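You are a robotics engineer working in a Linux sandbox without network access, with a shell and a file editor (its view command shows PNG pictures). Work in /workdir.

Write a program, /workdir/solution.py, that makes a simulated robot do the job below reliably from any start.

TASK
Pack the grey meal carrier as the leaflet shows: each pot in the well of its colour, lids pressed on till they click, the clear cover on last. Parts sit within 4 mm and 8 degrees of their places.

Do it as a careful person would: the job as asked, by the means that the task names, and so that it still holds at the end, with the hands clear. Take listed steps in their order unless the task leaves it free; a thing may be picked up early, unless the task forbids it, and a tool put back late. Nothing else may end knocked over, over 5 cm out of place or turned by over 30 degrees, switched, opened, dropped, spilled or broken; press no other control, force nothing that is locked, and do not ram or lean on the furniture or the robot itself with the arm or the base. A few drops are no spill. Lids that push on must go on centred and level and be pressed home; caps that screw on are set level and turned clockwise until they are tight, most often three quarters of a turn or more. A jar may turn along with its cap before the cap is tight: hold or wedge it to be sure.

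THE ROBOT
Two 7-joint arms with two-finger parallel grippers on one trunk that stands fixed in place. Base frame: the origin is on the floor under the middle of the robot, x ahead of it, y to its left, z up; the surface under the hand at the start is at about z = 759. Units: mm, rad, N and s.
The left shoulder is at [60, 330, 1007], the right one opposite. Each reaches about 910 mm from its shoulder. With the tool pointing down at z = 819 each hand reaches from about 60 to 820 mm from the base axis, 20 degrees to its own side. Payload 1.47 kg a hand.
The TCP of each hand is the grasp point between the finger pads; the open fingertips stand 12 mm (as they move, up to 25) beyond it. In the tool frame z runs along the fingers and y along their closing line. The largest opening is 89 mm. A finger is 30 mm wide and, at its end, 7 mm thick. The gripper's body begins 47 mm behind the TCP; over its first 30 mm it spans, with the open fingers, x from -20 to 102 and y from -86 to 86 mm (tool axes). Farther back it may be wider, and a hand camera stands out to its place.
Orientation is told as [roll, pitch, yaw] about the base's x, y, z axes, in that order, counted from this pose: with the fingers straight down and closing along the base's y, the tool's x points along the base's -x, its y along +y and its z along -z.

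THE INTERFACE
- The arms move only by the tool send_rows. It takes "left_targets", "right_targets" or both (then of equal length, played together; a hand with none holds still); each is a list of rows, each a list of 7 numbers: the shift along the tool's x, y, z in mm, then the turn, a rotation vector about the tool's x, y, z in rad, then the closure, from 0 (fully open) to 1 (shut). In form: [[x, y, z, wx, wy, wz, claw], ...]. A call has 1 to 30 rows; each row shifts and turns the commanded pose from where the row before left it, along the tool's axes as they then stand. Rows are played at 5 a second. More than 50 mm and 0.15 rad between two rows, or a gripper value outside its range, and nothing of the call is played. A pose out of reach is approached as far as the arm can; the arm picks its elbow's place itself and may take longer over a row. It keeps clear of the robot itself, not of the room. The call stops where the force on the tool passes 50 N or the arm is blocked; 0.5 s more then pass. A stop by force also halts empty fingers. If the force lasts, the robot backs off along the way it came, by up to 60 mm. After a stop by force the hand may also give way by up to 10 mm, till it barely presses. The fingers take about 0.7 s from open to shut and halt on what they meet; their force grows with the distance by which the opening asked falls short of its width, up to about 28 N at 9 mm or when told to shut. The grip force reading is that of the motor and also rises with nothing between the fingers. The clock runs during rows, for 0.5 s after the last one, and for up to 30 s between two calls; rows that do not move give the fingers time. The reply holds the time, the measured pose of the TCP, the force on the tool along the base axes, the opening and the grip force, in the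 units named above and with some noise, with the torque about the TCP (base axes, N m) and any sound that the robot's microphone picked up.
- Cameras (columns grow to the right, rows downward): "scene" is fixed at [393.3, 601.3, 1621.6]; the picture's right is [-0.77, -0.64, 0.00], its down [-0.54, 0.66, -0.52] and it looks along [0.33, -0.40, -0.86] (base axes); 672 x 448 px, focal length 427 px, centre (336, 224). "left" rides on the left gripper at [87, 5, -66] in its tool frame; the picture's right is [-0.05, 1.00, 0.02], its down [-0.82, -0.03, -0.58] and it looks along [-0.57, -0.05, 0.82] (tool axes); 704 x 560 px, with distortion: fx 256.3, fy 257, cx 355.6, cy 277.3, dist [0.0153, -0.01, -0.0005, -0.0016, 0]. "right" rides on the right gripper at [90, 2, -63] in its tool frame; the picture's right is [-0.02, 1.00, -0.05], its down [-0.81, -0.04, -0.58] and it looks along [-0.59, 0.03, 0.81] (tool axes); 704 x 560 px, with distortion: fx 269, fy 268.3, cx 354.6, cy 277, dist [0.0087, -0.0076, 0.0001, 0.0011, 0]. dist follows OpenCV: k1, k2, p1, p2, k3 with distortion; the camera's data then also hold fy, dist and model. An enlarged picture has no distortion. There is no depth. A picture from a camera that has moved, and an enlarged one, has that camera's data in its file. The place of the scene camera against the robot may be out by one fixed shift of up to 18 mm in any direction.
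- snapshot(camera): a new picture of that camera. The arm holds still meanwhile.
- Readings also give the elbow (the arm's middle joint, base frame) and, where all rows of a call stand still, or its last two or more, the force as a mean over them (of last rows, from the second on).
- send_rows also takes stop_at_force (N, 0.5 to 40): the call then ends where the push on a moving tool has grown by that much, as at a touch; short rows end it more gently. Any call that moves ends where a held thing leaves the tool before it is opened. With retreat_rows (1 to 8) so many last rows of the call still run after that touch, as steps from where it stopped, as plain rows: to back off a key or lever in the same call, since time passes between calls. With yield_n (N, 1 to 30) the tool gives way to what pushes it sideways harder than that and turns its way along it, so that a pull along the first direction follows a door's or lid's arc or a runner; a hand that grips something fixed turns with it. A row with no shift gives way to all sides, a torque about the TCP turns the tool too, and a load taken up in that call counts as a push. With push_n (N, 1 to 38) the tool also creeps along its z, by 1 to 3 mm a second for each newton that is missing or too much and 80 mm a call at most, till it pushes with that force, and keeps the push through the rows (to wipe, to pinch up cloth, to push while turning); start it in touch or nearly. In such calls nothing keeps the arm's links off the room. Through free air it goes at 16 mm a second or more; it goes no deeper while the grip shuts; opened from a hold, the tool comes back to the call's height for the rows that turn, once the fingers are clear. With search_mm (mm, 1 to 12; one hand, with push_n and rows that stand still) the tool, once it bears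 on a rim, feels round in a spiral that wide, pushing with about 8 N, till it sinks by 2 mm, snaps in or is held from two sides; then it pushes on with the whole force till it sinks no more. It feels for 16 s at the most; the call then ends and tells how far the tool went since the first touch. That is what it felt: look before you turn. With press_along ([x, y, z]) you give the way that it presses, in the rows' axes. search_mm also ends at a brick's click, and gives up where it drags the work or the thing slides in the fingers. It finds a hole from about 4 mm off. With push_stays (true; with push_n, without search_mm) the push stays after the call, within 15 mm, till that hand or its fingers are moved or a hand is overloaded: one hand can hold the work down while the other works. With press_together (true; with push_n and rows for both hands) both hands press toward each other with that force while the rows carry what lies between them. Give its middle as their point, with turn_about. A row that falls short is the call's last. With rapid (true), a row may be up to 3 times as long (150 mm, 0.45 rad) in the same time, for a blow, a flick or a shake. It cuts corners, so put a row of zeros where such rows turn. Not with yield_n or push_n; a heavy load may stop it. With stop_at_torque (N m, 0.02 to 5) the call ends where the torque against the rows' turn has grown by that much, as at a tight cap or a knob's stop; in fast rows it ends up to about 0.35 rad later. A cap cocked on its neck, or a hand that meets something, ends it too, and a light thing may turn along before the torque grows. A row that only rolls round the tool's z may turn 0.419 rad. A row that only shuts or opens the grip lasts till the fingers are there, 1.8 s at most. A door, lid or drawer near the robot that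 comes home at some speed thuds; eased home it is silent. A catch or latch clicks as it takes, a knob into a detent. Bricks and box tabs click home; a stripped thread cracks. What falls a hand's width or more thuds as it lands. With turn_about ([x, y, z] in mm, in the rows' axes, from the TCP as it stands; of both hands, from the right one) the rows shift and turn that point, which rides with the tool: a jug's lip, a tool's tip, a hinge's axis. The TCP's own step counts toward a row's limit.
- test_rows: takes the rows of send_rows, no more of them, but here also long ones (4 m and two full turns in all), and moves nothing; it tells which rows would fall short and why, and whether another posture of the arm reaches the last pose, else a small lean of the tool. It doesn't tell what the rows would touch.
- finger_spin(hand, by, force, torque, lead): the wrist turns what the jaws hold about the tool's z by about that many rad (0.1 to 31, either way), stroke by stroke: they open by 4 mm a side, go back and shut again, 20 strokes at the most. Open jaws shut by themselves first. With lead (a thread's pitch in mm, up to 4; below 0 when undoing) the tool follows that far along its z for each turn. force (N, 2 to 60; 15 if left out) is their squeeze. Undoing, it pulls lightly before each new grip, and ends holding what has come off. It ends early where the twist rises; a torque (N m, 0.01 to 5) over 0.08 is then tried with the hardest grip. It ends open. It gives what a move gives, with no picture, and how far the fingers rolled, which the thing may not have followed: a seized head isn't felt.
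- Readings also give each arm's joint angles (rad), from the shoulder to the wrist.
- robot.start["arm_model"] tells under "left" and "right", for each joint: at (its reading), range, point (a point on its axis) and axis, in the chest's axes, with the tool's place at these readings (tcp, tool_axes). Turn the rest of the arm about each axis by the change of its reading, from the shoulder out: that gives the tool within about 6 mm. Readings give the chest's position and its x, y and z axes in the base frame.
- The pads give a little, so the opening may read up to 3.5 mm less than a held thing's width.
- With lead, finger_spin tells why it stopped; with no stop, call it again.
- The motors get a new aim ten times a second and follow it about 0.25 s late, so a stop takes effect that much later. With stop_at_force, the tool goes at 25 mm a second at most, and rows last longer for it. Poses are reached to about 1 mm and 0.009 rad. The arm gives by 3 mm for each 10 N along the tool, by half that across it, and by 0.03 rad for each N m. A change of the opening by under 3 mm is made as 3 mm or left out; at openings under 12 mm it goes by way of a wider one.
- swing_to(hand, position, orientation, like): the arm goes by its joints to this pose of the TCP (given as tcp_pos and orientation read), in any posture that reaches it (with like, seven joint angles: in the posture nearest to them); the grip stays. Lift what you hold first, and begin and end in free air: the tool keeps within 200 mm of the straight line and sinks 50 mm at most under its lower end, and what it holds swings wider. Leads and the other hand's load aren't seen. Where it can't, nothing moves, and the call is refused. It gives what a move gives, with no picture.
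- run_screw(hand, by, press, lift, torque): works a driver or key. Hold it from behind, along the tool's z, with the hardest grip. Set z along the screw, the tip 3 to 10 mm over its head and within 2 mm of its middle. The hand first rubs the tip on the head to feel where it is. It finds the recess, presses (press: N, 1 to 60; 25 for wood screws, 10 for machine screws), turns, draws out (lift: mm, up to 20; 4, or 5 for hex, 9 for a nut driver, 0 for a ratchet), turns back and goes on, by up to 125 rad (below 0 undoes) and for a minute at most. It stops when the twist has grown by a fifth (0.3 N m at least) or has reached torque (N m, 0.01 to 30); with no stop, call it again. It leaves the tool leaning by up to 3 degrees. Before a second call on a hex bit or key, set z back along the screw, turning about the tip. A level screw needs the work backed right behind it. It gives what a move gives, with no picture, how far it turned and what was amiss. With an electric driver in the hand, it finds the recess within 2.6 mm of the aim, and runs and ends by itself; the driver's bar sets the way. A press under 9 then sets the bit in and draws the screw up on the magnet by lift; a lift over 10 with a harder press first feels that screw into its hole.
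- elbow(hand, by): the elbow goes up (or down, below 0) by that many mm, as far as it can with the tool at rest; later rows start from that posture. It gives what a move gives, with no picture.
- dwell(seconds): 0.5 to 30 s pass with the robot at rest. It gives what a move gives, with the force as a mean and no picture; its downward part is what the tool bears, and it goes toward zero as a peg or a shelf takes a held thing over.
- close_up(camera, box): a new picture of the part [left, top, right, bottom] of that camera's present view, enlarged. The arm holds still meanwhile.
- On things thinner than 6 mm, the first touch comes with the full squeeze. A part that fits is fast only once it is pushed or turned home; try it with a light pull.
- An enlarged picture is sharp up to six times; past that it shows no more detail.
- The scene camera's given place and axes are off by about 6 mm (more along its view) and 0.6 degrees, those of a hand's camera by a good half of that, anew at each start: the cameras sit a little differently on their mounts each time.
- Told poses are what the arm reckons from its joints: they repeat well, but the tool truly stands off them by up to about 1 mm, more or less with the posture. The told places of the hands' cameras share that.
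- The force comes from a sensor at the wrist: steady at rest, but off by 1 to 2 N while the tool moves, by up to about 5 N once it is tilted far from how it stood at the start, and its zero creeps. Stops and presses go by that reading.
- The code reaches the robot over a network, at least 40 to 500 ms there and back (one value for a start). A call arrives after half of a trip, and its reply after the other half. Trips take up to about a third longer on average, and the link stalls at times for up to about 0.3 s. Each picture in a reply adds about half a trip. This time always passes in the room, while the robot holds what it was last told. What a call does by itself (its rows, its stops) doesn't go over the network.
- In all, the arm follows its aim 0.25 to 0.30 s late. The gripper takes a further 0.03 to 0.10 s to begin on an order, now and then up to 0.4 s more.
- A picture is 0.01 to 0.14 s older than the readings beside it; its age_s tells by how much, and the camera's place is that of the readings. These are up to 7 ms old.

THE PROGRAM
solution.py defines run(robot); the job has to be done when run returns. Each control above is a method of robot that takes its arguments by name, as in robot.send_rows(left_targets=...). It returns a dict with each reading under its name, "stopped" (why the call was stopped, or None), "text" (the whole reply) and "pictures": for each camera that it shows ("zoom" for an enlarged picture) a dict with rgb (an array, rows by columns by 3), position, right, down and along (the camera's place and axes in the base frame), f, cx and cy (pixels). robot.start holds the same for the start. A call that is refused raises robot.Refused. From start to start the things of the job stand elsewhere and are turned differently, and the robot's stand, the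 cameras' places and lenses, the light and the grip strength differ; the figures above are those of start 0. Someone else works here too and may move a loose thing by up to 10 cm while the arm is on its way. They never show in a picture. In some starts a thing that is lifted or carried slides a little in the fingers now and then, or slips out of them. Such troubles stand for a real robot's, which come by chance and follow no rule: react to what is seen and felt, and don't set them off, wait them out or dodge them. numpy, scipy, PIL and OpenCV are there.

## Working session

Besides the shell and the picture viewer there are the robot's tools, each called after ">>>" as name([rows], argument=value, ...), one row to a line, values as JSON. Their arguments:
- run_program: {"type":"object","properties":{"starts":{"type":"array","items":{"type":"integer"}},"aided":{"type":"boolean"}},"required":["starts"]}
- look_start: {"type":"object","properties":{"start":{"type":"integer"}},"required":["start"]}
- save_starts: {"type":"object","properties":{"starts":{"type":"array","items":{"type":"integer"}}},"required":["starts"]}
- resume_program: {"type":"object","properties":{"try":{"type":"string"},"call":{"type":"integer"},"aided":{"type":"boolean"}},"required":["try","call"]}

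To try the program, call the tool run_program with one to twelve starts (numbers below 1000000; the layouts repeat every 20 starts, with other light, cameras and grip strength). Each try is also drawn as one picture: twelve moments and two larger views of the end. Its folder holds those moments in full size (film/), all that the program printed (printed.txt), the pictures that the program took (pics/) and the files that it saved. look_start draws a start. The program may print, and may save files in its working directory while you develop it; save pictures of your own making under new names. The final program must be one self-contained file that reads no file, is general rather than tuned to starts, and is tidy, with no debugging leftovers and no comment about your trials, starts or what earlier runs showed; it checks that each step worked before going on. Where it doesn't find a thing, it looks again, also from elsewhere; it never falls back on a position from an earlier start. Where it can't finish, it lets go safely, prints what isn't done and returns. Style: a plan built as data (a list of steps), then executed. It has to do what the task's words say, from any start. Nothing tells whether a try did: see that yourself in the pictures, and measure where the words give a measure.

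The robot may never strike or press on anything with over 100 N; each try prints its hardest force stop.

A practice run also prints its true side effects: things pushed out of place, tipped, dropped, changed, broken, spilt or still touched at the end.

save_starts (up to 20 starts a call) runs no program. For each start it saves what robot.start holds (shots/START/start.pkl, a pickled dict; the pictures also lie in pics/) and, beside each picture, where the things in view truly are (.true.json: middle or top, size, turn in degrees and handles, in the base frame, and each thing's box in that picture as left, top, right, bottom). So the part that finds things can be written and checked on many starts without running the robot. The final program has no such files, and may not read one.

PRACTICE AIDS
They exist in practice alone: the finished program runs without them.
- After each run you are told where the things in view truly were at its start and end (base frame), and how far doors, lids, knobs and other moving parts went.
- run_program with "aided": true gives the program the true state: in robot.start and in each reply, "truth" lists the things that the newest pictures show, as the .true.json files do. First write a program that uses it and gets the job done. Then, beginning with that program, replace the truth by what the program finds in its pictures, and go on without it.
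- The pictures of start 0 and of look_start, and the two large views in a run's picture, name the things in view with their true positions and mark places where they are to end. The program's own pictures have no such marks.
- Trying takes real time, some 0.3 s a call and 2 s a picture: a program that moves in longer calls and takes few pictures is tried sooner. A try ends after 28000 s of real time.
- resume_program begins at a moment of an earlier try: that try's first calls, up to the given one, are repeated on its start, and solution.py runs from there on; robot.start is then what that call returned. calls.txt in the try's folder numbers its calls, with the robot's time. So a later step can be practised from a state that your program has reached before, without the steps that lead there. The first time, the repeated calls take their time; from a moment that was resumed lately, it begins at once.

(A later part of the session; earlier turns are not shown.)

```bash
cd /workdir && cat src/d_hand.py src/e_grips.py src/f_route.py
```

```text
# ---------------------------------------------------------------- the hands

GIVE, SPLAY = 0.7, 0.18  # mm for each newton that an outstretched arm gives upward and outward


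class Slipped(Trouble):
    """A held thing has left the fingers."""

    def __init__(self, thing):
        super().__init__(f"the {thing.kind.name} slipped from the fingers")
        self.thing = thing


class Hand:
    """One arm with its gripper and camera.

    `hold` is the pose of its load in the tool frame; it is `ready` while the arm is in its working posture."""

    def __init__(self, robot, name):
        start = robot.start
        self.robot, self.name = robot, name
        self.arm = Arm(start["arm_model"][name], frame(np.array(start["chest axes"]).T, start["chest position"]))
        self.ready = self.clicked = False
        self.read(start)
        self.aim, self.asked = self.tool, WIDEST
        self.mount = self.told_mount = inverse(self.tool) @ Picture.told_pose(start["pictures"][name])
        self.load = self.hold = self.origin = None

    def read(self, reply):
        rotation = Rotation.from_euler("xyz", reply[self.name + "_orientation"]).as_matrix() @ TOOL_AT_ZERO
        self.tool = frame(rotation, reply[self.name + "_tcp_pos"])
        self.width, self.squeeze = reply[self.name + "_width"], reply[self.name + "_grip_force"]
        self.force, joints = np.array(reply[self.name + "_ft_force"]), reply[self.name + "_joint angles"]
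        self.ready &= max(abs(joints[0]), abs(joints[2]), abs(joints[4])) < 2.3

    def order(self, control, **arguments):
        try:
            reply = control(**arguments)
        except self.robot.Refused as refusal:
            self.aim = self.tool
            raise Trouble(f"a move of the {self.name} hand was refused ({refusal})") from refusal
        self.read(reply)
        return reply

    def look(self):
        data = self.robot.snapshot(camera=self.name)["pictures"][self.name]
        return Picture(data, self.told_mount, self.mount, self.width)

    def swing(self, goal):
        """Go by the joints into the elbow-up posture in which all the work is done."""
        orientation = Rotation.from_matrix(goal[:3, :3] @ TOOL_AT_ZERO).as_euler("xyz")
        self.order(self.robot.swing_to, hand=self.name, position=goal[:3, 3].tolist(),
                   orientation=orientation.tolist(), like=self.arm.posture(goal).tolist())
        self.aim, self.ready = self.tool, True

    def send(self, poses, **options):
        """Lead the tool through the poses and return the reply."""
        rows, closure = [], float(np.clip(1 - self.asked / WIDEST, 0, 1))
        for pose in poses:
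            step, self.aim = inverse(self.aim) @ pose, pose
            rows.append([*step[:3, 3].tolist(), *rotvec_of(step[:3, :3]).tolist(), closure])
        reply = self.order(self.robot.send_rows, **{self.name + "_targets": rows}, **options)
        self.clicked |= any(word in reply["text"] for word in ("snap", "click"))
        off = inverse(self.aim) @ self.tool
        trust = 1.0 if reply["stopped"] or np.linalg.norm(off[:3, 3]) > 2.0 else 0.3
        self.aim = self.aim @ nudge(trust * np.r_[off[:3, 3], rotvec_of(off[:3, :3])])
        if self.load is not None:
            self.load.pose = self.tool @ self.hold
            if self.squeeze < 2.5 or "left the tool" in (reply["stopped"] or ""):
                lost, self.load = self.load, None
                raise Slipped(lost)
        return reply

    def spin(self, tool):
        """How far the tool's heading is turned from the way that the arm reaches out."""
        return wrap(heading_of(tool) - self.arm.bearing(tool[:3, 3]))

    def path(self, goal, stride):
        """Poses on the straight way to the goal; the tool turns about the vertical, so that a load stays upright."""
        start, bearing = self.aim, self.arm.bearing
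        turn = self.spin(goal) + bearing(goal[:3, 3]) - self.spin(start) - bearing(start[:3, 3])
        lean = rotvec_of(start[:3, :3].T @ turned(-turn * UP) @ goal[:3, :3])
        shift = goal[:3, 3] - start[:3, 3]
        count = math.ceil(max(np.linalg.norm(shift) / stride, (abs(turn) + np.linalg.norm(lean)) / 0.12, 1))
        return [frame(turned(share * turn * UP) @ start[:3, :3] @ turned(share * lean), start[:3, 3] + share * shift)
                for share in np.linspace(0, 1, min(count, 30) + 1)[1:]]

    def move(self, goal, stride=35.0):
        self.follow(self.path(goal, stride))

    def follow(self, poses):
        """Go through poses in free air."""
        reply = self.send(poses)
        if reply["stopped"] or np.linalg.norm(self.tool[:3, 3] - poses[-1][:3, 3]) > 8:
            raise Trouble(f"the {self.name} hand did not get through ({reply['stopped'] or 'out of reach'})")

    def lower(self, goal, force, stride=1.6):
        """Go straight to the goal, slowly; tell whether the tool touched something on the way."""
        return bool(self.send(self.path(goal, stride), stop_at_force=force)["stopped"])

    def touch_down(self, tool, beyond, slowly=6.0):
        """Go down to the tool's pose and beyond until something bears the load; tell how far above the pose that is."""
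        if self.aim[2, 3] < tool[2, 3] + slowly + 4 or not self.lower(shifted(tool, slowly * UP), 5.0, 5.0):
            self.lower(shifted(tool, -beyond * UP), 5.0)
        return self.tool[2, 3] - tool[2, 3]

    def press(self, force, **options):
        """Push straight down with this force, and ease off again."""
        bearing, unloaded = self.arm.bearing(self.aim[:3, 3]), self.force[2]
        splay = SPLAY * force * np.array([math.cos(bearing), math.sin(bearing), 0])
        self.send([shifted(self.aim, -splay * min(row / 3, 1)) for row in range(1, 11)], push_n=force,
                  press_along=(-self.aim[2, :3]).tolist(), **options)
        log('   pressed', force, self.tool[:3, 3], self.force, self.width, self.clicked)  #DEV
        for share in (1, 0, 0):
            if self.force[2] > unloaded + 2 or share:
                eased = shifted(self.aim, share * splay + GIVE * max(self.force[2] - unloaded, 0) * UP)
                self.send(self.path(eased, 6.0))
                log('   eased', self.tool[:3, 3], self.force, self.width)  #DEV
        self.aim = self.tool

    def set_jaws(self, opening):
        self.asked = opening
        self.send([self.aim])

    def let_go(self, opening):
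        self.load = None
        self.set_jaws(opening)


# ---------------------------------------------------------------- choosing grips

TILTS = range(0, 66, 5)
BITES = {28.0: 0.0, 17.0: 10.0, 9.0: 30.0}  # with their costs
PLAY, TIGHT_PLAY = 12.0, 9.0
MOST_SPIN = 2.0
RUN_UP = 35.0
HEADROOM = 13.0
RELAY_COST = 22.0
BETWEEN_ARMS = (540.0, 40.0)


@cache
def hand_points(width):
    """Points all over the hand in the tool frame."""
    clouds = []
    for low, high in hand_boxes(width):
        marks = [np.linspace(a, b, 2 + int((b - a) / (8 if high[2] > -20 else 16))) for a, b in zip(low, high)]
        clouds.append(np.stack(np.meshgrid(*marks), axis=-1).reshape(-1, 3))
    return np.vstack(clouds)


@cache
def hand_corners(width):
    boxes = hand_boxes(width)
    return (boxes[:, :1] + CORNERS * (boxes[:, 1:] - boxes[:, :1])).reshape(-1, 3)


def headings(count, first=0.0):
    return np.array([upright((0, 0, 0), first + 2 * math.pi * index / count) for index in range(count)])


def stances(thing):
    """The turns about its own axis that leave the thing looking the same."""
    return headings(24 if thing.kind.shape.is_round else 2)


def standing_turns(thing, yaw=0.0):
    """Some turns about its own axis in each of which the thing looks different."""
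    return headings(8, yaw)[:1 if thing.kind.shape.is_round else 4]


def rests(thing):
    """The poses, over the origin, in which the thing may be laid on a free spot."""
    quarters = [(0, 0, 0), (0, 1, 0), (0, -1, 0), (0, 2, 0), (1, 0, 0), (-1, 0, 0)]
    count = 0 if thing.kind is COVER else 1 if thing.kind is LID else 4 if thing.kind in POTS else 6
    bodies = [thing.at(frame(turned(np.array(turn) * math.pi / 2))) for turn in quarters[:count]]
    return [shifted(body.pose, [*-body.middle[:2], -body.shell[:, 2].min()]) for body in bodies]


def pinch(thing, turn, width, tilt, depth, bite):
    """The tool's pose in the thing's frame for a grip from above, or None.

    The fingers reach at most `depth` below the thing's top and `bite` past its middle."""
    under_top = min(5.0, depth / 3)
    aside = 7.0 * min(tilt / 0.25, 1.0) if depth < 12 else 0.0
    behind_tip = min((depth - under_top - (15 - aside) * math.sin(tilt)) / math.cos(tilt), bite)
    if behind_tip < (1.0 if depth < 12 else 6.0):
        return None
    contact = tool_pose((0, 0, thing.size[2] - under_top), turn, tilt)
    return contact @ frame(None, (aside, 0, behind_tip - fingertip(width)))


def free_pinches(thing):
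    """The ways to pinch the thing from any side, as (cost, width, the tool's pose in the thing's frame)."""
    part, foot = thing.kind.shape.handle(thing.scale)
    half, unit = np.array(part.size) * thing.scale / 2, np.eye(3)
    pad = np.array(list(product(np.linspace(-13, 13, 7), [0.0], np.linspace(-33, -1, 9))))
    for across in ((1,) if part.is_round else np.flatnonzero(2 * half < WIDEST - 15)):
        width = 2 * half[across]
        for angle, sign in product(np.radians(np.arange(0, 360, 7.5)), (1, -1)):
            y, z = sign * unit[across], turned(angle * unit[across]) @ unit[across - 1]
            axes = np.column_stack([np.cross(y, z), y, z])
            broad, _, long = half @ np.abs(axes)
            for aside, depth in product(np.arange(-50, 51, 10.0), (7, 10, 14, 18, 23, 28, 34, 42, 50)):
                tip = axes @ [aside, 0, depth - long]
                touching = pad @ axes.T + tip
                touching = touching[np.all(np.abs(touching) < half, axis=1)]
                if abs(aside) < broad and len(touching) >= 8:
                    lever = touching.mean(axis=0)
                    if not part.is_round or touching[:, 0].min() < -3 and touching[:, 0].max() > 3:
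                        cost = 300 / len(touching) + np.linalg.norm(lever) / 4
                        yield cost, width, frame(axes, foot + half * UP + tip - fingertip(width) * z)


def above(tool, height, thing=None, hold=None):
    """The tool's pose straight over this one at which the hand and its load just clear the height."""
    points = hand_corners(0.0)
    if thing is not None:
        points = np.vstack([points, thing.at(hold).shell])
    return shifted(tool, (height - apply(tool, points)[:, 2].min()) * UP)


def clearance(points, things):
    """How near the points come to the things, of those points that don't pass over them."""
    gaps = [thing.distance(points[points[:, 2] < thing.top + 2.5]) for thing in things]
    return np.concatenate([[99.0], *gaps]).min()


def leaflet_gaps(points, carrier):
    """How far the points keep from the space behind the carrier in which the leaflet leans."""
    _, beside, high = (points - carrier.position).T
    return np.maximum(-90 - beside, carrier.shell[:, 0].max() + 0.43 * high - points[:, 0])


class Relief:
    """How high things stand on the worktop, with a margin round each."""
    CELL, ORIGIN = 2.0, np.array([0.0, -900.0])

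    def __init__(self, things, floor, margin):
        self.heights = np.full((900, 600), floor, np.float32)
        for thing in sorted(things, key=lambda thing: thing.top):
            cv2.fillConvexPoly(self.heights, cv2.convexHull(self.cells(thing.shell)), thing.top)
        reach = 2 * round(margin / self.CELL) + 1
        self.heights = cv2.dilate(self.heights, cv2.getStructuringElement(cv2.MORPH_ELLIPSE, (reach, reach)))

    def cells(self, points):
        cells = np.round((points[:, :2] - self.ORIGIN) / self.CELL)
        return np.clip(cells, 0, np.array(self.heights.shape[::-1]) - 1).astype(np.int32)

    def lift(self, points):
        """How far the points have to be raised to pass over everything."""
        return (self.heights[tuple(self.cells(points).T[::-1])] - points[:, 2]).max()

    def over(self, poses, points):
        """The tool's poses, each at the height at which its points clear what comes, with gentle slopes between."""
        heights = maximum_filter1d([pose[2, 3] + self.lift(apply(pose, points)) for pose in poses], 3)
        apart = np.abs(np.subtract.outer(np.arange(len(poses)), np.arange(len(poses))))
        heights = (heights - 25.0 * apart).max(axis=1) + HEADROOM
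        return [shifted(pose, (height - pose[2, 3]) * UP) for pose, height in zip(poses, heights)]


@dataclass
class Carry:
    """How one hand takes a thing from where it stands to a goal."""
    hand: Hand
    width: float
    grip: np.ndarray            # the tool's pose in the thing's frame
    goal: np.ndarray
    cost: float
    start: np.ndarray = None    # the stance in which the thing is taken
    finish: np.ndarray = None   # the stance in which it is set down


@dataclass
class Place:
    """Where a thing belongs: `offset` from the foot of its host, and how deep it is sunk there."""
    host: Thing
    offset: np.ndarray
    sunk: float = 0.0

    @property
    def pose(self):
        return self.host.pose @ frame(None, self.offset)


def grip_depth(thing, sunk):
    """How far the fingers may reach down from the thing's top when it is sunk that deep."""
    if thing.kind is COVER:
        return Cover.HANDLE.size[2] * thing.scale - 3
    if thing.kind is LID:
        return thing.size[2] - 1.5
    return min(thing.size[2] - sunk - 4, 34.0)


def effort(hand, tool, lifted):
    """How hard it is for an arm to hold the tool in this pose and to lift it to the other one."""
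    spin = abs(hand.spin(tool))
    spare = min(hand.arm.spare_reach(tool), hand.arm.spare_reach(lifted)) if spin < MOST_SPIN else 0
    return 4 * spin ** 2 + max(30 - spare, 0) ** 2 / 40 if spare > 4 else math.inf


@dataclass
class Planner:
    """Chooses hands and grips for moving one thing among the others. `worktop` is the outline of the safe area."""
    hands: list
    carrier: Thing
    others: list
    worktop: np.ndarray
    floor: float
    ceiling: float

    def stance(self, hand, thing, poses, grip, cloud):
        """Of the thing's poses, the one in which the hand holds it most easily, as (cost, index)."""
        near = [other for other in self.others if other.distance(thing.at(poses[0]).middle) < 190]
        options = []
        for index, pose in enumerate(poses):
            tool = pose @ grip
            if abs(hand.spin(tool)) < MOST_SPIN:
                options.append((effort(hand, tool, above(tool, self.ceiling, thing, inverse(grip))), index))
        choice = math.inf, 0
        for cost, index in sorted(options):
            if cost < choice[0]:
                points = apply(poses[index] @ grip, cloud)
                room = min(clearance(points, near), max(leaflet_gaps(points, self.carrier).min(), 3.0))
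                if room > 1.0:
                    choice = min(choice, (cost + max(14 - room, 0) ** 2 / 4 + 25 * max(3.5 - room, 0), index))
        return choice

    def carry(self, thing, goal, sunk=0.0, limit=math.inf, rough=False):
        """The easiest carry of the thing to the goal, or None if none costs less than the limit.

        A rough carry needs no exact pose at its goal."""
        best, turns, ways = None, stances(thing), thing.kind.shape.ways(thing.scale, rough)
        for bite, tilt, (risk, turn, width) in product(BITES, TILTS, ways):
            grip = pinch(thing, turn, width, math.radians(tilt), grip_depth(thing, sunk), bite)
            if grip is None:
                continue
            cloud = hand_points(width + PLAY)
            for hand in self.hands:
                cost = risk + BITES[bite] + tilt ** 2 / 40 + (0 if rough else 3 * max(tilt - 25, 0))
                if cost < limit:
                    extra, finish = self.stance(hand, thing, goal @ turns, grip, cloud)
                    cost += extra
                if cost < limit:
                    extra, start = self.stance(hand, thing, thing.pose @ turns, grip, cloud)
                    cost += extra
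                if cost < limit:
                    best, limit = Carry(hand, width, grip, goal, cost, turns[start], turns[finish]), cost
        return best

    def free_spots(self, thing):
        """Places on the worktop with room round them, those first that suit both arms."""
        x, y = np.meshgrid(np.arange(480.0, 800.0, 15.0), np.arange(-250.0, 500.0, 15.0))
        points = np.c_[x.ravel(), y.ravel(), np.full(x.size, self.floor)]
        points = points[[cv2.pointPolygonTest(self.worktop, tuple(point[:2]), False) > 0 for point in points]]
        room = np.min([other.distance(points + 5 * UP) for other in self.others], axis=0)
        room = np.minimum(room, leaflet_gaps(points, self.carrier))
        wanted = 30 + np.hypot(*thing.size[:2]) / 2
        cost = np.maximum(wanted - room, 0) ** 2 / 10 + np.linalg.norm(points[:, :2] - BETWEEN_ARMS, axis=1) / 10
        spots = []
        for index in np.argsort(cost):
            if room[index] > thing.size[0] / 2 and all(np.linalg.norm(points[index] - spot) > 35 for spot in spots):
                spots.append(points[index])
        return spots

    def stages(self, thing, turns, count=8):
        """Free poses on the worktop for the thing in any of these turns, at so many spots, as (cost, pose)."""
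        groups = ([shifted(turn, spot) for turn in turns if clearance(thing.at(turn).shell + spot, self.others) > 5]
                  for spot in self.free_spots(thing))
        return [(RELAY_COST + 2 * rank, pose) for rank, poses in zip(range(count), filter(None, groups))
                for pose in poses]

    def route(self, thing, place):
        """The carries that bring the thing to its place: one, or two by way of a free spot on the worktop."""
        direct = self.carry(thing, place.pose, place.sunk)
        route, limit = ([direct], direct.cost) if direct else ([], math.inf)
        if thing.kind is COVER or limit < RELAY_COST + 5:
            return route
        for cost, stage in self.stages(thing, standing_turns(thing, yaw_of(place.pose))):
            second = self.carry(thing.at(stage), place.pose, place.sunk, limit - cost)
            first = second and self.carry(thing, stage, limit=limit - cost - second.cost, rough=True)
            if first:
                route, limit = [first, second], cost + first.cost + second.cost
        return route

    def aside(self, thing):
        """A carry of the thing to any free spot away from where it stands, or None."""
        carries = (self.carry(thing, stage, rough=True) for _, stage in self.stages(thing, standing_turns(thing))
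                   if np.linalg.norm(stage[:3, 3] - thing.position) > 100)
        return next(filter(None, carries), None)

    def pinch_costs(self, poses, pinches, relief):
        """How hard it is to hold a thing, for each of some poses that lie alike, each pinch and each hand."""
        costs = np.full((len(poses), len(pinches), len(self.hands)), math.inf, np.float32)
        for column, (cost, width, grip) in enumerate(pinches):
            tool = poses[0] @ grip
            if tool[2, 2] > -0.4 or apply(tool, hand_corners(width))[:, 2].min() < self.floor + 2:
                continue
            for row, tool in enumerate(poses @ grip):
                lifted = shifted(tool, (self.ceiling - self.floor) * UP)
                efforts = np.array([effort(hand, tool, lifted) for hand in self.hands])
                if efforts.min() < math.inf:
                    points = apply(tool, hand_points(width + TIGHT_PLAY))
                    room = min(-relief.lift(points), leaflet_gaps(points, self.carrier).min() + 10)
                    if room > 1 and relief.lift(points - RUN_UP * tool[:3, 2]) < -1:
                        costs[row, column] = cost + efforts + 15 * (1 + tool[2, 2]) + 3 * max(5 - room, 0)
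        return costs

    def righting(self, thing):
        """The first of the cheapest series of carries that stands the thing up on a free spot, or None."""
        pinches, relief = list(free_pinches(thing)), Relief(self.others, self.floor, 4.0)
        groups = [[thing.pose]] + [[pose for _, pose in self.stages(thing, headings(12) @ rest, 6)]
                                   for rest in rests(thing)]
        if not thing.is_upright and thing.home is not None and clearance(thing.at(thing.home).shell, self.others) > 2:
            groups.append(list(thing.home @ stances(thing)))
        poses = sum(groups, [])
        costs = np.concatenate([self.pinch_costs(np.array(group), pinches, relief) for group in groups if group])
        remaining = np.float32([math.inf] + [0.0 if thing.at(pose).is_upright else math.inf for pose in poses[1:]])
        for _ in range(4):
            onward = costs[1:] + remaining[1:, None, None]
            through = costs + onward.min(axis=0, initial=math.inf)
            remaining = np.minimum(remaining, RELAY_COST + through.min(axis=(1, 2)))
        if remaining[0] == math.inf:
            return None
        choice, hand = np.unravel_index(through[0].argmin(), through[0].shape)
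        goal = poses[1 + onward[:, choice, hand].argmin()]
        return Carry(self.hands[hand], *pinches[choice][1:], goal, remaining[0])
```

```bash
cd /workdir && sed -n 1,330p src/g_packer.py
```

```text
# ---------------------------------------------------------------- the job

NOMINAL_TOP = 759.0
WHOLE_TOP = ((440, 1020), (-420, 700))
OVERVIEWS = {"left": ((570, 400, 0), (560, 140, -15)), "right": ((590, -200, 0), (620, -20, 20))}
CARRIER_VIEWS = {"left": ((-50, 20, 130, -10, 30), (-30, -30, 150, -100, 10), (-30, 50, 150, 80, 10)),
                 "right": ((-70, -80, 150, 40, 35),)}
FAR_VIEWS = ((60, 125, -0.3, 0.6), (165, 0, 0, 0.6), (60, -125, 0.3, 0.6))
NEAR_VIEWS = ((80, 125, -0.3, 0.4), (-35, 0, 0, 0.0), (80, -125, 0.3, 0.4))
HAUNTS = ((580, -120), (800, -130), (560, 130), (800, 120), (580, 380), (780, 400))
LOOSE = (COLD_PACK, COVER, OATCAKES, *POTS, JUICE, LID, LID, LID, LID)
STANDING = (3.0, 3.0, 0.3, 0, 0, 0.1)
LYING = (5.0, 5.0, 5.0, 0.2, 0.2, 0.2)
LEDGE = 30.0
LID_SKIRT = 6.0
ATTEMPTS = 6


def view_pose(x, y, heading, height=1000.0, tilt=35.0):
    return tool_pose((x, y, height), math.radians(heading), math.radians(tilt))


def parking(hand):
    return view_pose(450, math.copysign(430, hand.arm.shoulder[1]), 0, tilt=10.0)


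def around(position, radius):
    return tuple((middle - radius, middle + radius) for middle in position[:2])


def level(tool):
    """An upright frame at the tool, with x along its heading."""
    return upright(tool[:3, 3], heading_of(tool))


def jumps_around(step):
    return [step * np.array([x, y, 0]) for x in (0, -1, 1) for y in (0, -1, 1)]


class Lost(Trouble):
    """A thing does not show anywhere on the worktop."""


class CarrierMoved(Trouble):
    """The carrier does not show where it was."""


@dataclass
class Step:
    title: str
    skill: object
    thing: Thing
    place: Place


class Packer:
    def __init__(self, robot):
        self.hands = [Hand(robot, name) for name in HANDS]
        self.things, self.wells = [], {}
        self.carrier = self.worktop = self.busy = None

    # ------------------------------------------------------------ getting about

    @property
    def floor(self):
        return self.carrier.position[2]

    @property
    def ceiling(self):
        """The height over which nothing is in the way."""
        if self.carrier is None:
            return NOMINAL_TOP + 120
        held = [hand.load for hand in self.hands]
        return HEADROOM + max([self.floor + COVER.shape.size[2] * self.carrier.scale] +
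                              [thing.top for thing in self.things if thing not in held])

    @property
    def loose(self):
        """What is neither packed nor held."""
        return [thing for thing in self.besides(self.carrier, *(hand.load for hand in self.hands)) if not thing.packed]

    def besides(self, *things):
        return [other for other in self.things if other not in things]

    def rise(self, hand, extra=0.0):
        clear = above(hand.aim, self.ceiling + extra)
        if clear[2, 3] > hand.aim[2, 3] + 3:
            hand.move(clear, 25.0)

    def park(self, hand):
        self.travel(hand, parking(hand))
        self.busy = None

    def travel(self, hand, goal):
        """Go over everything to the goal, or to the free air straight above it."""
        if self.busy not in (None, hand):
            self.park(self.busy)
        self.busy = hand
        if hand.load is not None:
            return self.convey(hand, goal)
        if not hand.ready:
            log('SWING', hand.name)  #DEV
            self.rise(hand, 70.0)
            hand.swing(parking(hand))
        self.rise(hand)
        hand.asked = WIDEST
        hand.move(max(goal, above(goal, self.ceiling), key=lambda pose: pose[2, 3]))

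    def convey(self, hand, goal):
        """Lift the load and carry it to just above the goal, no higher than the things on the way call for.

        The way bows inward, so that a turning load does not sweep out toward the leaflet."""
        shell = hand.load.at(hand.hold).shell
        way = [hand.aim] + hand.path(shifted(goal, (hand.aim[2, 3] - goal[2, 3]) * UP), 22.0)
        farthest = np.array([apply(pose, shell)[:, 0].max() for pose in way])
        bow = np.minimum(np.linspace(farthest[0], farthest[-1], len(way)) - farthest, 0)
        way = [shifted(pose, [inward, 0, 0]) for pose, inward in zip(way, bow)]
        way = Relief(self.besides(hand.load), self.floor, 16.0).over(way, np.vstack([hand_points(hand.width), shell]))
        hand.move(way[0], 15.0)
        hand.follow(way[1:])

    def look_from(self, hand, pose):
        self.travel(hand, pose)
        return hand.look()

    def overview(self, hand):
        return [self.look_from(hand, view_pose(*view)) for view in OVERVIEWS[hand.name]]

    # ------------------------------------------------------------ finding things

    def survey(self):
        """Find the carrier, calibrate both cameras on it, and find all the loose things."""
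        left, right = self.hands
        self.park(right)
        pictures = self.overview(left)
        self.carrier = self.find_carrier(left, pictures)
        self.things = [self.carrier]
        self.carrier = self.things[0] = self.calibrate(left, pictures, (3, 3, 3, 0.02, 0.02))
        self.wells = self.read_wells(pictures)
        more = self.overview(right)[::-1]
        self.calibrate(right, more, (0.7, 0.7, 0.7, 0.002, 1e-5))
        for kind in LOOSE:
            found = self.search(kind, pictures + more, WHOLE_TOP, self.things)
            self.things.append(found or Thing(kind, upright([*HAUNTS[0], self.floor]), self.carrier.scale))
            if not found:
                self.hunt(self.things[-1])
        self.worktop = cv2.convexHull(np.float32([thing.position[:2] for thing in self.things]))

    def find_carrier(self, hand, pictures):
        for retry in (None, (600, 270, -10), (600, 30, -20)):
            if retry:
                pictures.append(self.look_from(hand, view_pose(*retry)))
            guesses = [candidates(CARRIER, scale, NOMINAL_TOP, pictures[-1:], around(pictures[-1].camera[:3, 3], 280))[0]
                       for scale in (0.9, 0.94, 0.98, 1.02)]
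            for _, guess in sorted(guesses, key=lambda guess: -guess[0])[:2]:
                _, carrier, result = calibrate(pictures, guess, (8, 8, 8, 0.05, 0.04))
                if result.agreeing > 0.75:
                    return carrier
        raise Trouble("the carrier was not found")

    def calibrate(self, hand, pictures, spreads):
        x, y, z = self.carrier.position
        views = [view_pose(x + dx, y + dy, heading, z + dz, tilt) for dx, dy, dz, heading, tilt in CARRIER_VIEWS[hand.name]]
        close = [self.look_from(hand, view) for view in views if hand.arm.spare_reach(view) > 5]
        hand.mount, carrier, result = calibrate(pictures + close, self.carrier, spreads)
        log('calib', hand.name, len(close), result.agreeing, carrier.position, carrier.scale)  #DEV
        if result.agreeing < 0.7:
            raise Trouble(f"the {hand.name} camera could not be calibrated on the carrier")
        for picture in pictures:
            picture.mount = hand.mount
        return carrier

    def read_wells(self, pictures):
        """Which well belongs to which pot, by the colours of the rings."""
        scale, match = self.carrier.scale, np.zeros((len(POTS), len(WELLS)))
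        for column, well in enumerate(WELLS):
            ring = circle((WELL_RADIUS + RING_RADIUS) / 2 * scale, self.carrier.size[2], np.array(well) * scale)
            for picture in pictures:
                pixels = picture.project(apply(self.carrier.pose, ring.points))
                match[:, column] += [picture.sample(picture.colour(kind), pixels).mean() for kind in POTS]
        log('wells', match)  #DEV
        return {POTS[row]: WELLS[column] for row, column in zip(*linear_sum_assignment(-match))}

    def search(self, kind, pictures, area, others):
        """A thing of this kind that stands in the area and is none of the others, or None."""
        for score, guess in candidates(kind, self.carrier.scale, self.floor, pictures, area, others, 3):
            found, result = refine(guess, pictures, STANDING, (5, 3, 2), others)
            apart = all(other.distance(found.position + 4 * UP) > 0.3 * min(found.size[:2]) or other.packed
                        for other in others)
            log('search', kind.name, score, result.agreeing, result.seen, apart, found.position)  #DEV
            if score > 0.35 and result.agreeing > 0.55 and result.seen > 25 and apart:
                return found
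        return None

    def look_around(self, spot):
        """Pictures of a spot on the worktop from three sides."""
        hand = self.hands[0 if spot[1] > 0 else 1]
        bearing, corners, pictures = hand.arm.bearing(spot), hand_corners(WIDEST), []
        is_far = np.linalg.norm(spot - hand.arm.shoulder[:2]) > 600
        for back, aside, turn, tilt in FAR_VIEWS if is_far else NEAR_VIEWS:
            position = np.array([*spot, self.floor + 130]) + turned(bearing * UP) @ [-back, aside, 0]
            view = tool_pose(position, bearing + turn, tilt)
            while min(hand.arm.spare_reach(view), *leaflet_gaps(apply(view, corners), self.carrier)) < 20:
                view = shifted(view, turned(bearing * UP) @ [-10, 0, 0])
            pictures.append(self.look_from(hand, view))
        return pictures

    def could_lie(self, thing, others):
        """Whether the thing can be in this pose, sunk neither into the worktop nor into another thing."""
        on_carrier = self.carrier.distance([*thing.middle[:2], self.floor + 10]) < -5
        return (thing.shell[:, 2].min() > self.floor + on_carrier * FLOOR * thing.scale - 6
                and all(np.linalg.norm(other.middle - thing.middle) > 8 for other in others))

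    def make_out(self, thing, spot):
        """Look for the thing near the spot, however it lies; return how well the pictures agree, and the thing."""
        pictures, area = self.look_around(spot), around(spot, 170)
        others, kind, found = self.besides(thing), thing.kind, [(0.0, thing)]
        levels = (0, FLOOR, CARRIER.shape.size[2]) + ((FLOOR + POT.size[2],) if kind in (LID, COVER) else ())
        levels = self.floor + np.array(levels) * thing.scale
        guesses = fallen_candidates(thing, self.floor, pictures, area, others)
        for height in levels:
            guesses += candidates(kind, thing.scale, height, pictures, area, others, 2)
        for _, guess in guesses:
            seen, result = refine(guess, pictures, LYING, (12, 9, 6, 4, 3, 2, 2), others, frame(None, guess.middle))
            if result.seen > 60 and self.could_lie(seen, others):
                found.append((result.agreeing, seen))
        agreeing, seen = max(found, key=lambda pair: pair[0])
        seen = seen.at(title_up(seen, pictures, others) if kind in PACKETS else seen.pose)
        log('make_out', kind.name, np.sort([pair[0] for pair in found])[::-1][:3] * 10, seen.middle, seen.shell[:, 2].min() - self.floor, round(math.degrees(math.acos(min(seen.pose[2, 2], 1)))), err(seen))  #DEV
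        if seen.is_upright:
            x, y, z = seen.position
            seen.pose = upright([x, y, next((height for height in levels if abs(height - z) < 4), z)], yaw_of(seen.pose))
        elif kind.shape.is_round:
            seen.pose = seen.pose @ upright((0, 0, 0), math.atan2(seen.pose[2, 1], seen.pose[2, 0]))
        return agreeing, seen

    def hunt(self, thing):
        """Look for a thing from one place after another, beginning where it was last seen."""
        last = thing.middle[:2]
        for spot in [last] + sorted(HAUNTS, key=lambda haunt: np.linalg.norm(haunt - last)):
            agreeing, seen = self.make_out(thing, spot)
            if 0.4 < agreeing < 0.85 and np.linalg.norm(seen.middle[:2] - spot) > 50:
                agreeing, seen = self.make_out(thing, seen.middle[:2])
            if agreeing > 0.6:
                thing.pose = seen.pose
                return
        raise Lost(f"the {thing.kind.name} was not found")

    def review(self, picture, wanted=None):
        """Check on the loose things in the picture; tell whether all are still about where they were."""
        unchanged = True
        for thing in [thing for thing in self.loose if thing.is_upright]:
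            others = self.besides(thing)
            seen, result = track(thing, picture, STANDING, jumps_around(5.0), others)
            if thing is wanted or result.agreeing < 0.55 and result.seen > 35: log('review', thing.kind.name, result.agreeing, result.seen, seen.position - thing.position, err(seen))  #DEV
            if result.seen < 35 and thing is not wanted:
                continue
            if result.agreeing < 0.55 or result.seen < 20:
                seen = self.search(thing.kind, [picture], around(thing.position, 200), others)
                if seen is None and thing is wanted:
                    self.hunt(thing)
                    return False
            if seen is not None:
                turn = 0 if thing.kind.shape.is_round else wrap(yaw_of(seen.pose) - yaw_of(thing.pose))
                moved = np.linalg.norm(seen.position - thing.position) > 6 or abs(turn) > 0.15
                if moved or thing is wanted:
                    thing.pose = seen.pose
                if moved: log('MOVED', thing.kind.name, result.agreeing, result.seen, err(seen))  #DEV
                unchanged &= not moved
        return unchanged

    def note_carrier(self, pose):
        """Note the carrier's pose; what is packed goes along with it."""
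        change = pose @ inverse(self.carrier.pose)
        for thing in self.things:
            if thing.packed:
                thing.pose = change @ thing.pose
        self.carrier.pose = pose

    def sees_carrier(self, picture):
        """Tell whether the picture shows the carrier about where it was, and note its exact pose."""
        others = [thing for thing in self.besides(self.carrier) if thing.kind is not COVER]
        seen, result = track(self.carrier, picture, (2, 2, 0.4, 0, 0, 0.02), jumps_around(4.0), others)
        log('carrier', result.agreeing, result.seen, seen.position - self.carrier.position, math.degrees(yaw_of(seen.pose) - yaw_of(self.carrier.pose)), err(seen))  #DEV
        if result.agreeing > 0.5:
            self.note_carrier(seen.pose)
        return result.agreeing > 0.5

    def regain_carrier(self):
        """Look for the carrier from one place after another."""
        last = self.carrier.pose
        x, y, z = last[:3, 3]
        for dx, dy in ((-80, 0), (-60, 90), (-60, -90)):
            picture = self.look_from(self.hands[0], view_pose(x + dx, y + dy, -10, z + 200))
            guesses = candidates(CARRIER, self.carrier.scale, z, [picture], around((x, y), 300), count=3)
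            for pose in [last] + [guess.pose for _, guess in guesses]:
                self.note_carrier(pose)
                if self.sees_carrier(picture):
                    return
            self.note_carrier(last)
        raise Trouble("the carrier was not found again")

    def measure_hold(self, hand, picture):
        """Note how far the load has slid down or tipped in the fingers; tell whether it could be made out."""
        thing = hand.load
        thing.pose = picture.tool @ hand.hold
        slides = [-down * UP for down in np.arange(0, min(thing.size[2], 26), 2.5)]
        seen, result = track(thing, picture, (0.7, 0.3, 1.5, 0.003, 0.02, 0.003), slides, pivot=level(picture.tool))
        change = np.linalg.norm(seen.shell - thing.shell, axis=1).max()
        log('hold', result.agreeing, result.seen, 'CHANGED' if change > 1.2 else '', seen.position - thing.position, math.degrees(result.values[4]), err(thing), err(seen))  #DEV
        if result.agreeing > 0.4 and change > 1.2:
            thing.pose, hand.hold = seen.pose, inverse(picture.tool) @ seen.pose
        return result.agreeing > 0.4

    # ------------------------------------------------------------ taking and carrying

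    def grasp(self, hand, thing, tool, width, slack=2.0):
        """Bring the fingers to the tool's pose, or within `slack` of it, and close them on the thing."""
        if hand.lower(tool, 7.0, 4.0) and hand.tool[2, 3] > tool[2, 3] + slack:
            raise Trouble(f"the fingers met something on their way down to the {thing.kind.name}")
        opening = hand.asked
        hand.set_jaws(max(width - thing.kind.squeeze, 0))
        if hand.squeeze < 4 or abs(hand.width - width + 1.5) > 5:
            log('missed', width, hand.width, hand.squeeze)  #DEV
            hand.set_jaws(opening)
            raise Trouble(f"the fingers missed the {thing.kind.name}")
        hand.load, hand.hold, hand.origin = thing, inverse(hand.tool) @ thing.pose, thing.pose
```

```bash
cd /workdir && sed -n 331,600p src/g_packer.py; cat src/z_dev.py; cat g.sh ed.py
```

```text
    def check_grip(self, hand):
        """See where the fingers hold a thing that still stands; let go if that is well off its middle."""
        thing, picture = hand.load, hand.look()
        pivot = level(picture.tool)
        seen, result = track(thing, picture, (1.5, 1.0, 0.4, 0.003, 0.003, 0.02),
                             [along * pivot[:3, 0] for along in (-8, -5, -2, 0, 2, 5, 8)], pivot=pivot)
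        log('grip', hand.width, hand.squeeze, result.agreeing, result.seen, seen.position - thing.position, err(seen))  #DEV
        if result.agreeing < 0.4 or np.linalg.norm(seen.position - thing.position) > 5:
            self.release(hand)
            raise Trouble(f"the fingers took the {thing.kind.name} off its middle")
        if result.agreeing > 0.75:
            thing.pose = seen.pose
        hand.hold = inverse(picture.tool) @ thing.pose

    def take(self, thing, carry):
        """Grip the thing; tell False if the look before it shows that something has been moved."""
        hand = carry.hand
        if not self.review(self.look_from(hand, thing.pose @ carry.start @ carry.grip), thing):
            return False
        thing.pose = thing.pose @ carry.start
        if thing.position[2] < self.floor + 4:
            thing.home = thing.pose
        tool = thing.pose @ carry.grip
        hand.asked = carry.width + PLAY
        hand.move(above(tool, self.ceiling))
        self.grasp(hand, thing, tool, carry.width)
        self.check_grip(hand)
        return True

    def set_down(self, hand, pose):
        """Stand the load on what is under this pose."""
        thing = hand.load
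        picture = self.look_from(hand, pose @ inverse(hand.hold))
        self.measure_hold(hand, picture)
        self.review(picture)
        tool = pose @ inverse(hand.hold)
        hand.move(shifted(tool, max(hand.aim[2, 3] - tool[2, 3], HEADROOM) * UP))
        height = hand.touch_down(tool, 10)
        log('down', height, hand.force)  #DEV
        if height > 9:
            raise Trouble(f"something is in the way where the {thing.kind.name} was to stand")
        self.release(hand)
        thing.pose = pose

    def release(self, hand):
        hand.let_go(min(hand.width + PLAY, WIDEST))
        self.rise(hand)

    def planner(self, *moved):
        return Planner(self.hands, self.carrier, self.besides(*moved), self.worktop, self.floor, self.ceiling)

    def make_room(self, thing, place):
        """Set aside a neighbour that keeps the hands from the thing; tell whether there is one."""
        nearest = sorted(self.loose, key=lambda other: other.distance(thing.position))
        for other in nearest[1:4]:
            if other.kind is not COVER and self.planner(thing, other).route(thing, place):
                carry = self.planner(other).aside(other)
                log('ASIDE', other.kind.name, carry and (carry.hand.name, carry.cost, carry.goal[:2, 3]))  #DEV
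                if carry:
                    if self.take(other, carry):
                        self.set_down(carry.hand, carry.goal @ carry.finish)
                    return True
        return False

    def stand_up(self, thing):
        """Pinch a fallen or hemmed-in thing from any side and set it down upright, or a turn nearer to that."""
        carry = self.planner(thing).righting(thing)
        log('RIGHTING', carry and (carry.hand.name, carry.width, carry.cost, (thing.pose @ carry.grip)[2, :3].round(2), (carry.goal @ carry.grip)[2, :3].round(2), carry.goal[2, :3].round()))  #DEV
        if carry is None:
            raise Trouble(f"no hand can get at the {thing.kind.name}")
        hand, tool = carry.hand, thing.pose @ carry.grip
        run_up = tool @ frame(None, -RUN_UP * UP)
        self.travel(hand, run_up)
        hand.set_jaws(carry.width + TIGHT_PLAY)
        if hand.lower(run_up, 7.0, 4.0):
            raise Trouble(f"the hand met something on its way down to the {thing.kind.name}")
        self.grasp(hand, thing, tool, carry.width, slack=8.0)
        self.set_down(hand, carry.goal)
        self.hunt(thing)

    def bring(self, thing, place):
        """Bring the thing over its place; return the hand and the stance in which the thing is to go in."""
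        for _ in range(8):
            route = self.planner(thing).route(thing, place) if thing.is_upright else []
            log('route', thing.kind.name, [(c.hand.name, round(math.degrees(tilt_of(c.grip))), round(c.cost)) for c in route], [c.goal[:2, 3].round() for c in route])  #DEV
            if not route:
                if not (thing.is_upright and self.make_room(thing, place)):
                    self.stand_up(thing)
            elif self.take(thing, route[0]):
                hand, finish = route[0].hand, route[0].finish
                if len(route) == 1:
                    self.travel(hand, place.pose @ finish @ inverse(hand.hold))
                    return hand, finish
                self.set_down(hand, route[0].goal @ finish)
        raise Trouble(f"the {thing.kind.name} could not be taken up")

    def line_up(self, hand, place, stance, height):
        """Hold the load this high over its place, by one picture of both; return the tool's pose for the place."""
        picture = hand.look()
        if not self.measure_hold(hand, picture):
            raise Trouble(f"the {hand.load.kind.name} does not sit in the fingers as it should")
        if not self.sees_carrier(picture):
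            raise CarrierMoved("the carrier is not where it was")
        tool = place.pose @ stance @ inverse(hand.hold)
        hand.move(shifted(tool, height * UP), 15.0)
        return tool

    def inspect(self, hand, thing, place):
        """Look at a thing that has just been let go in its place."""
        picture = hand.look()
        self.sees_carrier(picture)
        others = [] if thing.kind is COVER else self.besides(thing)
        seen, result = track(thing, picture, (1.5, 1.5, 0.5, 0.005, 0.005, 0.03), jumps_around(2.0), others)
        offset = apply(inverse(place.pose), seen.position)
        log('inspect', result.agreeing, result.seen, offset, np.degrees(result.values[3:]), err(seen))  #DEV
        thing.pose = upright(seen.position, yaw_of(seen.pose))
        return result.agreeing > 0.4 and np.linalg.norm(offset) < 4.5

    # ------------------------------------------------------------ the steps

    def seat(self, thing, place):
        """Lower a thing into its well or pocket, or the cover onto its ledge, until it rests there."""
        hand, stance = self.bring(thing, place)
        clear = place.sunk + 6 if thing.kind is not COVER else self.ceiling - place.pose[2, 3]
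        for attempt in range(4):
            tool = self.line_up(hand, place, stance, clear)
            height = hand.touch_down(tool, 11, place.sunk + 6)
            log('seat', height, hand.tool[:3, 3] - tool[:3, 3], hand.force)  #DEV
            if attempt and height > place.sunk / 2:
                hand.press(9, search_mm=3)
                height = hand.touch_down(shifted(hand.aim, (tool[2, 3] - hand.aim[2, 3]) * UP), 11, place.sunk)
                log('felt', height, hand.tool[:3, 3] - tool[:3, 3], hand.force)  #DEV
            if -10.5 < height < place.sunk / 2:
                break
            log('JAM')  #DEV
            hand.move(shifted(hand.aim, (tool[2, 3] + clear + 4 - hand.aim[2, 3]) * UP), 10.0)
        else:
            raise Trouble(f"the {thing.kind.name} did not go home")
        self.release(hand)
        thing.pose = place.pose @ stance
        if not self.inspect(hand, thing, place):
            raise Trouble(f"the {thing.kind.name} does not sit in its place")

    def cap(self, lid, place):
        """Press a lid onto a pot until it clicks."""
        hand, stance = self.bring(lid, place)
        tool = self.line_up(hand, place, stance, 11)
        hand.clicked = False
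        hand.touch_down(tool, 4, 11)
        log('touch', tool[:3, 3], hand.tool[:3, 3] - tool[:3, 3], hand.force)  #DEV
        if not hand.clicked:
            hand.press(20)
        self.release(hand)
        lid.pose = place.pose
        self.inspect(hand, lid, place)
        if not hand.clicked:
            self.press_home(hand, lid)
        log('CLICK', hand.clicked)  #DEV
        if not hand.clicked:
            raise Trouble("the lid did not click")

    def press_home(self, hand, lid):
        """Push on the middle of a lid with the shut fingertips, harder than a grip on its rim can."""
        tool = tool_pose(lid.position + lid.size * UP, heading_of(hand.aim), tilt_of(hand.aim))
        tool = tool @ frame(None, (0, 0, -fingertip(0)))
        hand.asked = 0.0
        hand.move(shifted(tool, 12 * UP), 15.0)
        hand.touch_down(tool, 8, 12)
        log('touch', tool[:3, 3], hand.tool[:3, 3] - tool[:3, 3], hand.force)  #DEV
        for force in (28, 38):
            if not hand.clicked:
                hand.press(force)
        self.rise(hand)

    def plan(self):
        """The leaflet's steps."""
        carrier, scale = self.carrier, self.carrier.scale

        def of(*kinds):
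            return sorted((thing for thing in self.things if thing.kind in kinds), key=lambda thing: thing.position[0])

        def within(middle, height=FLOOR):
            return Place(carrier, np.array([*middle, height]) * scale, carrier.size[2] - height * scale)

        def pocket(kind):
            return Step(f"{kind.name} into the carrier", self.seat, of(kind)[0], within(POCKETS[kind.name][0]))

        def rim(pot):
            return Place(pot, (pot.size[2] - LID_SKIRT * scale) * UP)

        pots = of(*POTS)
        return [pocket(COLD_PACK),
                *[Step(f"{pot.kind.name} into its well", self.seat, pot, within(self.wells[pot.kind])) for pot in pots],
                *[Step(f"lid onto the {pot.kind.name}", self.cap, lid, rim(pot)) for lid, pot in zip(of(LID), pots)],
                pocket(JUICE),
                pocket(OATCAKES),
                Step("cover onto the carrier", self.seat, of(COVER)[0], within((0, 0), LEDGE))]

    def recover(self, thing, trouble):
        """Get the hand free and empty, and find what has strayed, ready for another try."""
        hand = self.busy
        if hand.load is not None:
            self.set_down(hand, hand.origin)
        if isinstance(trouble, CarrierMoved):
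            self.regain_carrier()
        elif isinstance(trouble, Slipped):
            log('SLIP', trouble.thing.position - [0, 0, self.floor], hand.origin[:2, 3])  #DEV
            self.hunt(trouble.thing)
        else:
            self.hunt(thing)

    def execute(self, step):
        """Do one step, with further tries where it does not work out."""
        trouble = None
        for _ in range(ATTEMPTS):
            try:
                if trouble:
                    self.recover(step.thing, trouble)
                step.skill(step.thing, step.place)
                step.thing.packed = True
                return
            except Trouble as latest:
                log('TROUBLE', latest)  #DEV
                if isinstance(trouble, Lost) and isinstance(latest, Lost):
                    break
                trouble = latest
        raise trouble

    def withdraw(self):
        """Put back what is still held and take the hand clear."""
        hand = self.busy
        if hand.load is not None:
            with suppress(Trouble):
                self.set_down(hand, hand.origin)
        with suppress(Trouble):
            if hand.load is not None:
                hand.lower(above(hand.aim, self.floor, hand.load, hand.hold), 5.0, 4.0)
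                self.release(hand)
        with suppress(Trouble):
            self.park(hand)


def run(robot):
    packer, steps = Packer(robot), []
    try:
        packer.survey()
        steps = packer.plan()
        for step in steps:
            log('=====', step.title)  #DEV
            packer.execute(step)
    except Trouble as trouble:
        undone = [step.title for step in steps if not step.thing.packed] or ["all of the packing"]
        print(f"Stopped because {trouble}. Not done: {'; '.join(undone)}.")
    finally:
        packer.withdraw()


import pickle, time
def log(*a):
    def f(x):
        if isinstance(x, (float, np.floating)): return '%.2f' % x
        if isinstance(x, np.ndarray): return '[' + ' '.join('%.1f' % v for v in x.ravel()) + ']'
        return str(x)
    LOG.write(' '.join(f(x) for x in a) + '\n'); LOG.flush()
NAMES={'cold pack':'cold pack','juice':'apple juice brick','oatcakes':'oatcake packet','lid':'portion lid','cover':'carrier cover','carrier':'meal carrier'}
def truth(t):
    c=apply(t.pose,t.size*UP/2); L=[x for x in (SHOTS[-1]['truth'] or []) if x['name']==NAMES.get(t.kind.name,'portion pot')]
    return min(L,key=lambda x:np.linalg.norm(c-x['centre'])) if L else None
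def err(t):
    x=truth(t)
    if not x: return ''
    e=apply(t.pose,t.size*UP/2)-x['centre']; y='' if t.kind.shape.is_round else ' y%.1f'%math.degrees(wrap(yaw_of(t.pose)-math.radians(x['yaw']),math.pi))
    return '<%.1f %.1f %.1f%s t%d>'%(*e,y,x['tilt'])
KNOWN = ('clock', 'left_', 'right_', 'chest', 'left joints', 'right joints')
JM = {}
class Spy:
    def __init__(self, robot): self.robot = robot; self.start = robot.start; self.Refused = robot.Refused; self.n = 0
    def __getattr__(self, name):
        def call(**k):
            r = getattr(self.robot, name)(**k); self.n += 1
            extra = [l for l in r['text'].split('\n') if not l.startswith(KNOWN)] if name != 'snapshot' else []
            extra = [l.replace('the force on the tool changed by as much as was asked; the commanded pose now lies on the row\'s line, as far along as the tool got', 'touch') for l in extra]
            for h in HANDS:
                if h+'_joint angles' in r and self.n > 6: JM[h] = np.maximum(JM.get(h, 0), np.abs(r[h+'_joint angles']))
            if extra: log('   #%d' % self.n, name, r.get('clock'), extra)
            if name == 'snapshot':
                LOG.write('#%d ' % self.n)
                p = PACKER[0]; h = p.hands[HANDS.index(k['camera'])]
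                SHOTS.append(dict(n=self.n, hand=h.name, told=h.told_mount, mount=h.mount, width=h.width, hold=h.hold if h.load is not None else None,
                                  things=[(t.kind.name, t.pose.copy(), t.scale, t.packed, t is h.load) for t in p.things], truth=r.get('truth')))
                pickle.dump(SHOTS, open('shots.pkl', 'wb'))
            return r
        return call
_run, _init, PACKER, SHOTS = run, Packer.__init__, [], []
def init(self, robot): _init(self, robot); PACKER.append(self)
Packer.__init__ = init
def run(robot):
    global LOG
    LOG = open('log.txt', 'w'); t0 = time.time()
    try: _run(Spy(robot))
    except Exception:
        import traceback; log(traceback.format_exc()); print('EXC', traceback.format_exc().strip().split('\n')[-1])
    log('JOINTS', *JM.values()); log('real', time.time() - t0, 'cpu', time.process_time())

DROP = float('DROPRATE')
if DROP:
    _follow, DROPPED = Hand.follow, set()
    def follow(self, poses):
        global RNG
        RNG = globals().get('RNG') or np.random.default_rng(int(time.time()))
        t = self.load
        if t is not None and len(poses) > 4 and id(t) not in DROPPED:
            DROPPED.add(id(t))
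            if RNG.random() < DROP:
                k = int(RNG.integers(1, len(poses) - 1)); up = RNG.uniform(0, 25); self.load = None
                w = self.asked; rows = []
                for i, pose in enumerate(poses[:k + 2]):
                    pose = shifted(pose, up * min(1, (i + 1) / 2) * UP); step, self.aim = inverse(self.aim) @ pose, pose
                    rows.append([*step[:3, 3].tolist(), *rotvec_of(step[:3, :3]).tolist(), float(1 - (w if i < k else self.width + 5) / WIDEST)])
                self.order(self.robot.send_rows, **{self.name + "_targets": rows}); self.asked = self.width; self.aim = self.tool
                t.pose = self.tool @ self.hold; log('TESTDROP', k, len(poses))
                raise Slipped(t)
        _follow(self, poses)
    Hand.follow = follow

if 'SHIFTTEST' == 'on':
    _check, COUNT = Packer.check_grip, []
    def check_grip(self, hand):
        _check(self, hand)
        if hand.load.kind not in COUNT and hand.load.kind in (COLD_PACK, POTS[2], LID, COVER):
            COUNT.append(hand.load.kind); log('TESTDROP belief shifted'); self.note_carrier(self.carrier.pose @ upright((55 * (-1) ** len(COUNT), -30, 0), 0.15))
    Packer.check_grip = check_grip
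#!/bin/bash
for r in runs/$1_*; do echo "## $r"; grep -E 'TROUBLE|JAM|SLIP|MOVED|ASIDE|RIGHTING|make_out|CLICK False|TESTDROP|CHANGED|JOINTS|missed|Trace|Error' $r/log.txt | sed -E 's/array\(//g; s/np\.float(64|32)//g; s/[()]//g; s/ +/ /g; s/(#[0-9]+ )+(#[0-9]+ )/\2/; s/ slipped from the fingers/ slipped/' | cut -c1-170; done
def sub(f,*pairs):
    s=open('/workdir/src/'+f).read()
    for a,b in zip(pairs[::2],pairs[1::2]):
        assert a in s,a
        s=s.replace(a,b)
    open('/workdir/src/'+f,'w').write(s)
def between(f,a,b,new):
    s=open('/workdir/src/'+f).read(); i=s.index(a); j=s.index(b,i) if b else len(s)
    open('/workdir/src/'+f,'w').write(s[:i]+new+s[j:])
```

```bash
cd /workdir && ls runs | tail -8; ls runs/019_start27* ; grep -n -B14 -A14 'did not get through' runs/019_start27*/log.txt | cut -c1-220 | head -90
```

```text
017_start33
017_start38
018_start20
018_start23
018_start28
018_start36
019_start22
019_start27
calls.txt
film
film.png
log.txt
pics
printed.txt
shots.pkl
solution.py
31-route cold pack [('left', 0, 10)] [array([698., 131.])]
32-#42 review cold pack 0.61 72.92 [0.9 -0.9 0.1] <0.6 0.8 0.8 y-0.4 t0>
33-#46 grip 20.70 22.10 0.98 46.45 [-0.3 0.6 0.5] <0.3 0.4 1.3 y-0.4 t0>
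34-#49 hold 1.00 46.50  [0.5 -0.2 0.5] -0.30 <0.2 0.4 1.4 y0.1 t0> <0.6 0.3 1.9 y0.1 t0>
35-carrier 0.92 348.01 [-0.1 -0.1 0.2] 0.13 <0.2 0.3 0.9 y0.1 t0>
36-   #51 send_rows 114.00 ['stopped in row 23 (left hand): touch']
37-seat 0.00 [1.1 -0.0 0.0] [0.0 0.0 0.6]
38-#54 carrier 0.91 333.41 [0.1 -0.1 -0.0] -0.03 <0.3 0.2 0.9 y0.0 t0>
39-inspect 0.99 42.95 [0.4 0.5 0.0] [0.0 -0.0 0.3] <0.6 -0.1 1.4 y0.3 t0>
40-===== red pot into its well
41-route red pot [('left', 10, 6)] [array([753., 175.])]
42-#56 review red pot 0.78 72.90 [-0.2 0.1 0.0] <0.6 0.1 0.9 t0>
43-#60 grip 47.30 17.10 0.57 56.03 [-0.1 -0.0 -0.0] <0.5 0.0 0.9 t0>
44-TESTDROP belief shifted
45:TROUBLE the left hand did not get through (out of reach)
46:TROUBLE the left hand did not get through (out of reach)
47-#67 hold 0.29 60.10 CHANGED [0.7 -0.2 -20.5] -0.39 <2.3 -0.1 -19.0 t1> <2.9 -0.3 -39.6 t1>
48-down -10.72 [0.5 -0.2 -0.6]
49-#74 #76 #78 make_out red pot [8.4 8.3 8.3] [531.7 142.6 783.1] -3.00 2 <-0.3 0.6 -0.9 t0>
50-route red pot [('left', 0, 4)] [array([706., 139.])]
51-#80 review red pot 0.70 78.46 [1.0 1.0 0.0] <-0.1 1.0 1.3 t0>
52-#84 grip 46.20 16.40 0.72 57.48 [0.1 -0.4 -0.2] <1.0 0.6 1.1 t0>
53:TROUBLE the left hand did not get through (out of reach)
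54:TROUBLE the left hand did not get through (out of reach)
55-#91 hold 0.48 54.97 CHANGED [-0.9 0.2 3.4] 0.60 <0.4 1.5 -8.5 t1> <-0.2 1.6 -5.1 t1>
56-   #94 send_rows 178.10 ['stopped in row 10 (left hand): touch']
57-down -6.35 [0.0 -0.1 0.1]
58-#98 #100 #102 make_out red pot [8.0 7.9 7.8] [531.7 140.7 783.4] -2.64 2 <-0.3 -0.3 -0.6 t0>
59-route red pot [('left', 0, 4)] [array([706., 139.])]
60-#104 review red pot 0.70 77.53 [1.8 1.1 -0.0] <0.8 0.2 1.3 t0>
61-#108 grip 45.90 15.70 0.78 55.34 [-0.4 -0.6 -0.1] <0.4 0.6 1.2 t0>
62:TROUBLE the left hand did not get through (out of reach)
63:TROUBLE the left hand did not get through (out of reach)
64-#115 hold 0.25 54.94 CHANGED [-0.8 0.3 1.2] 0.60 <1.3 0.4 -11.1 t1> <0.8 0.6 -10.0 t1>
65-down -10.11 [0.1 -0.1 -0.7]
66-JOINTS [0.5 0.9 0.8 2.6 0.6 1.3 1.8] [0.7 0.7 0.6 2.4 0.7 1.0 0.6]
67-real 225.52 cpu 29.20
```

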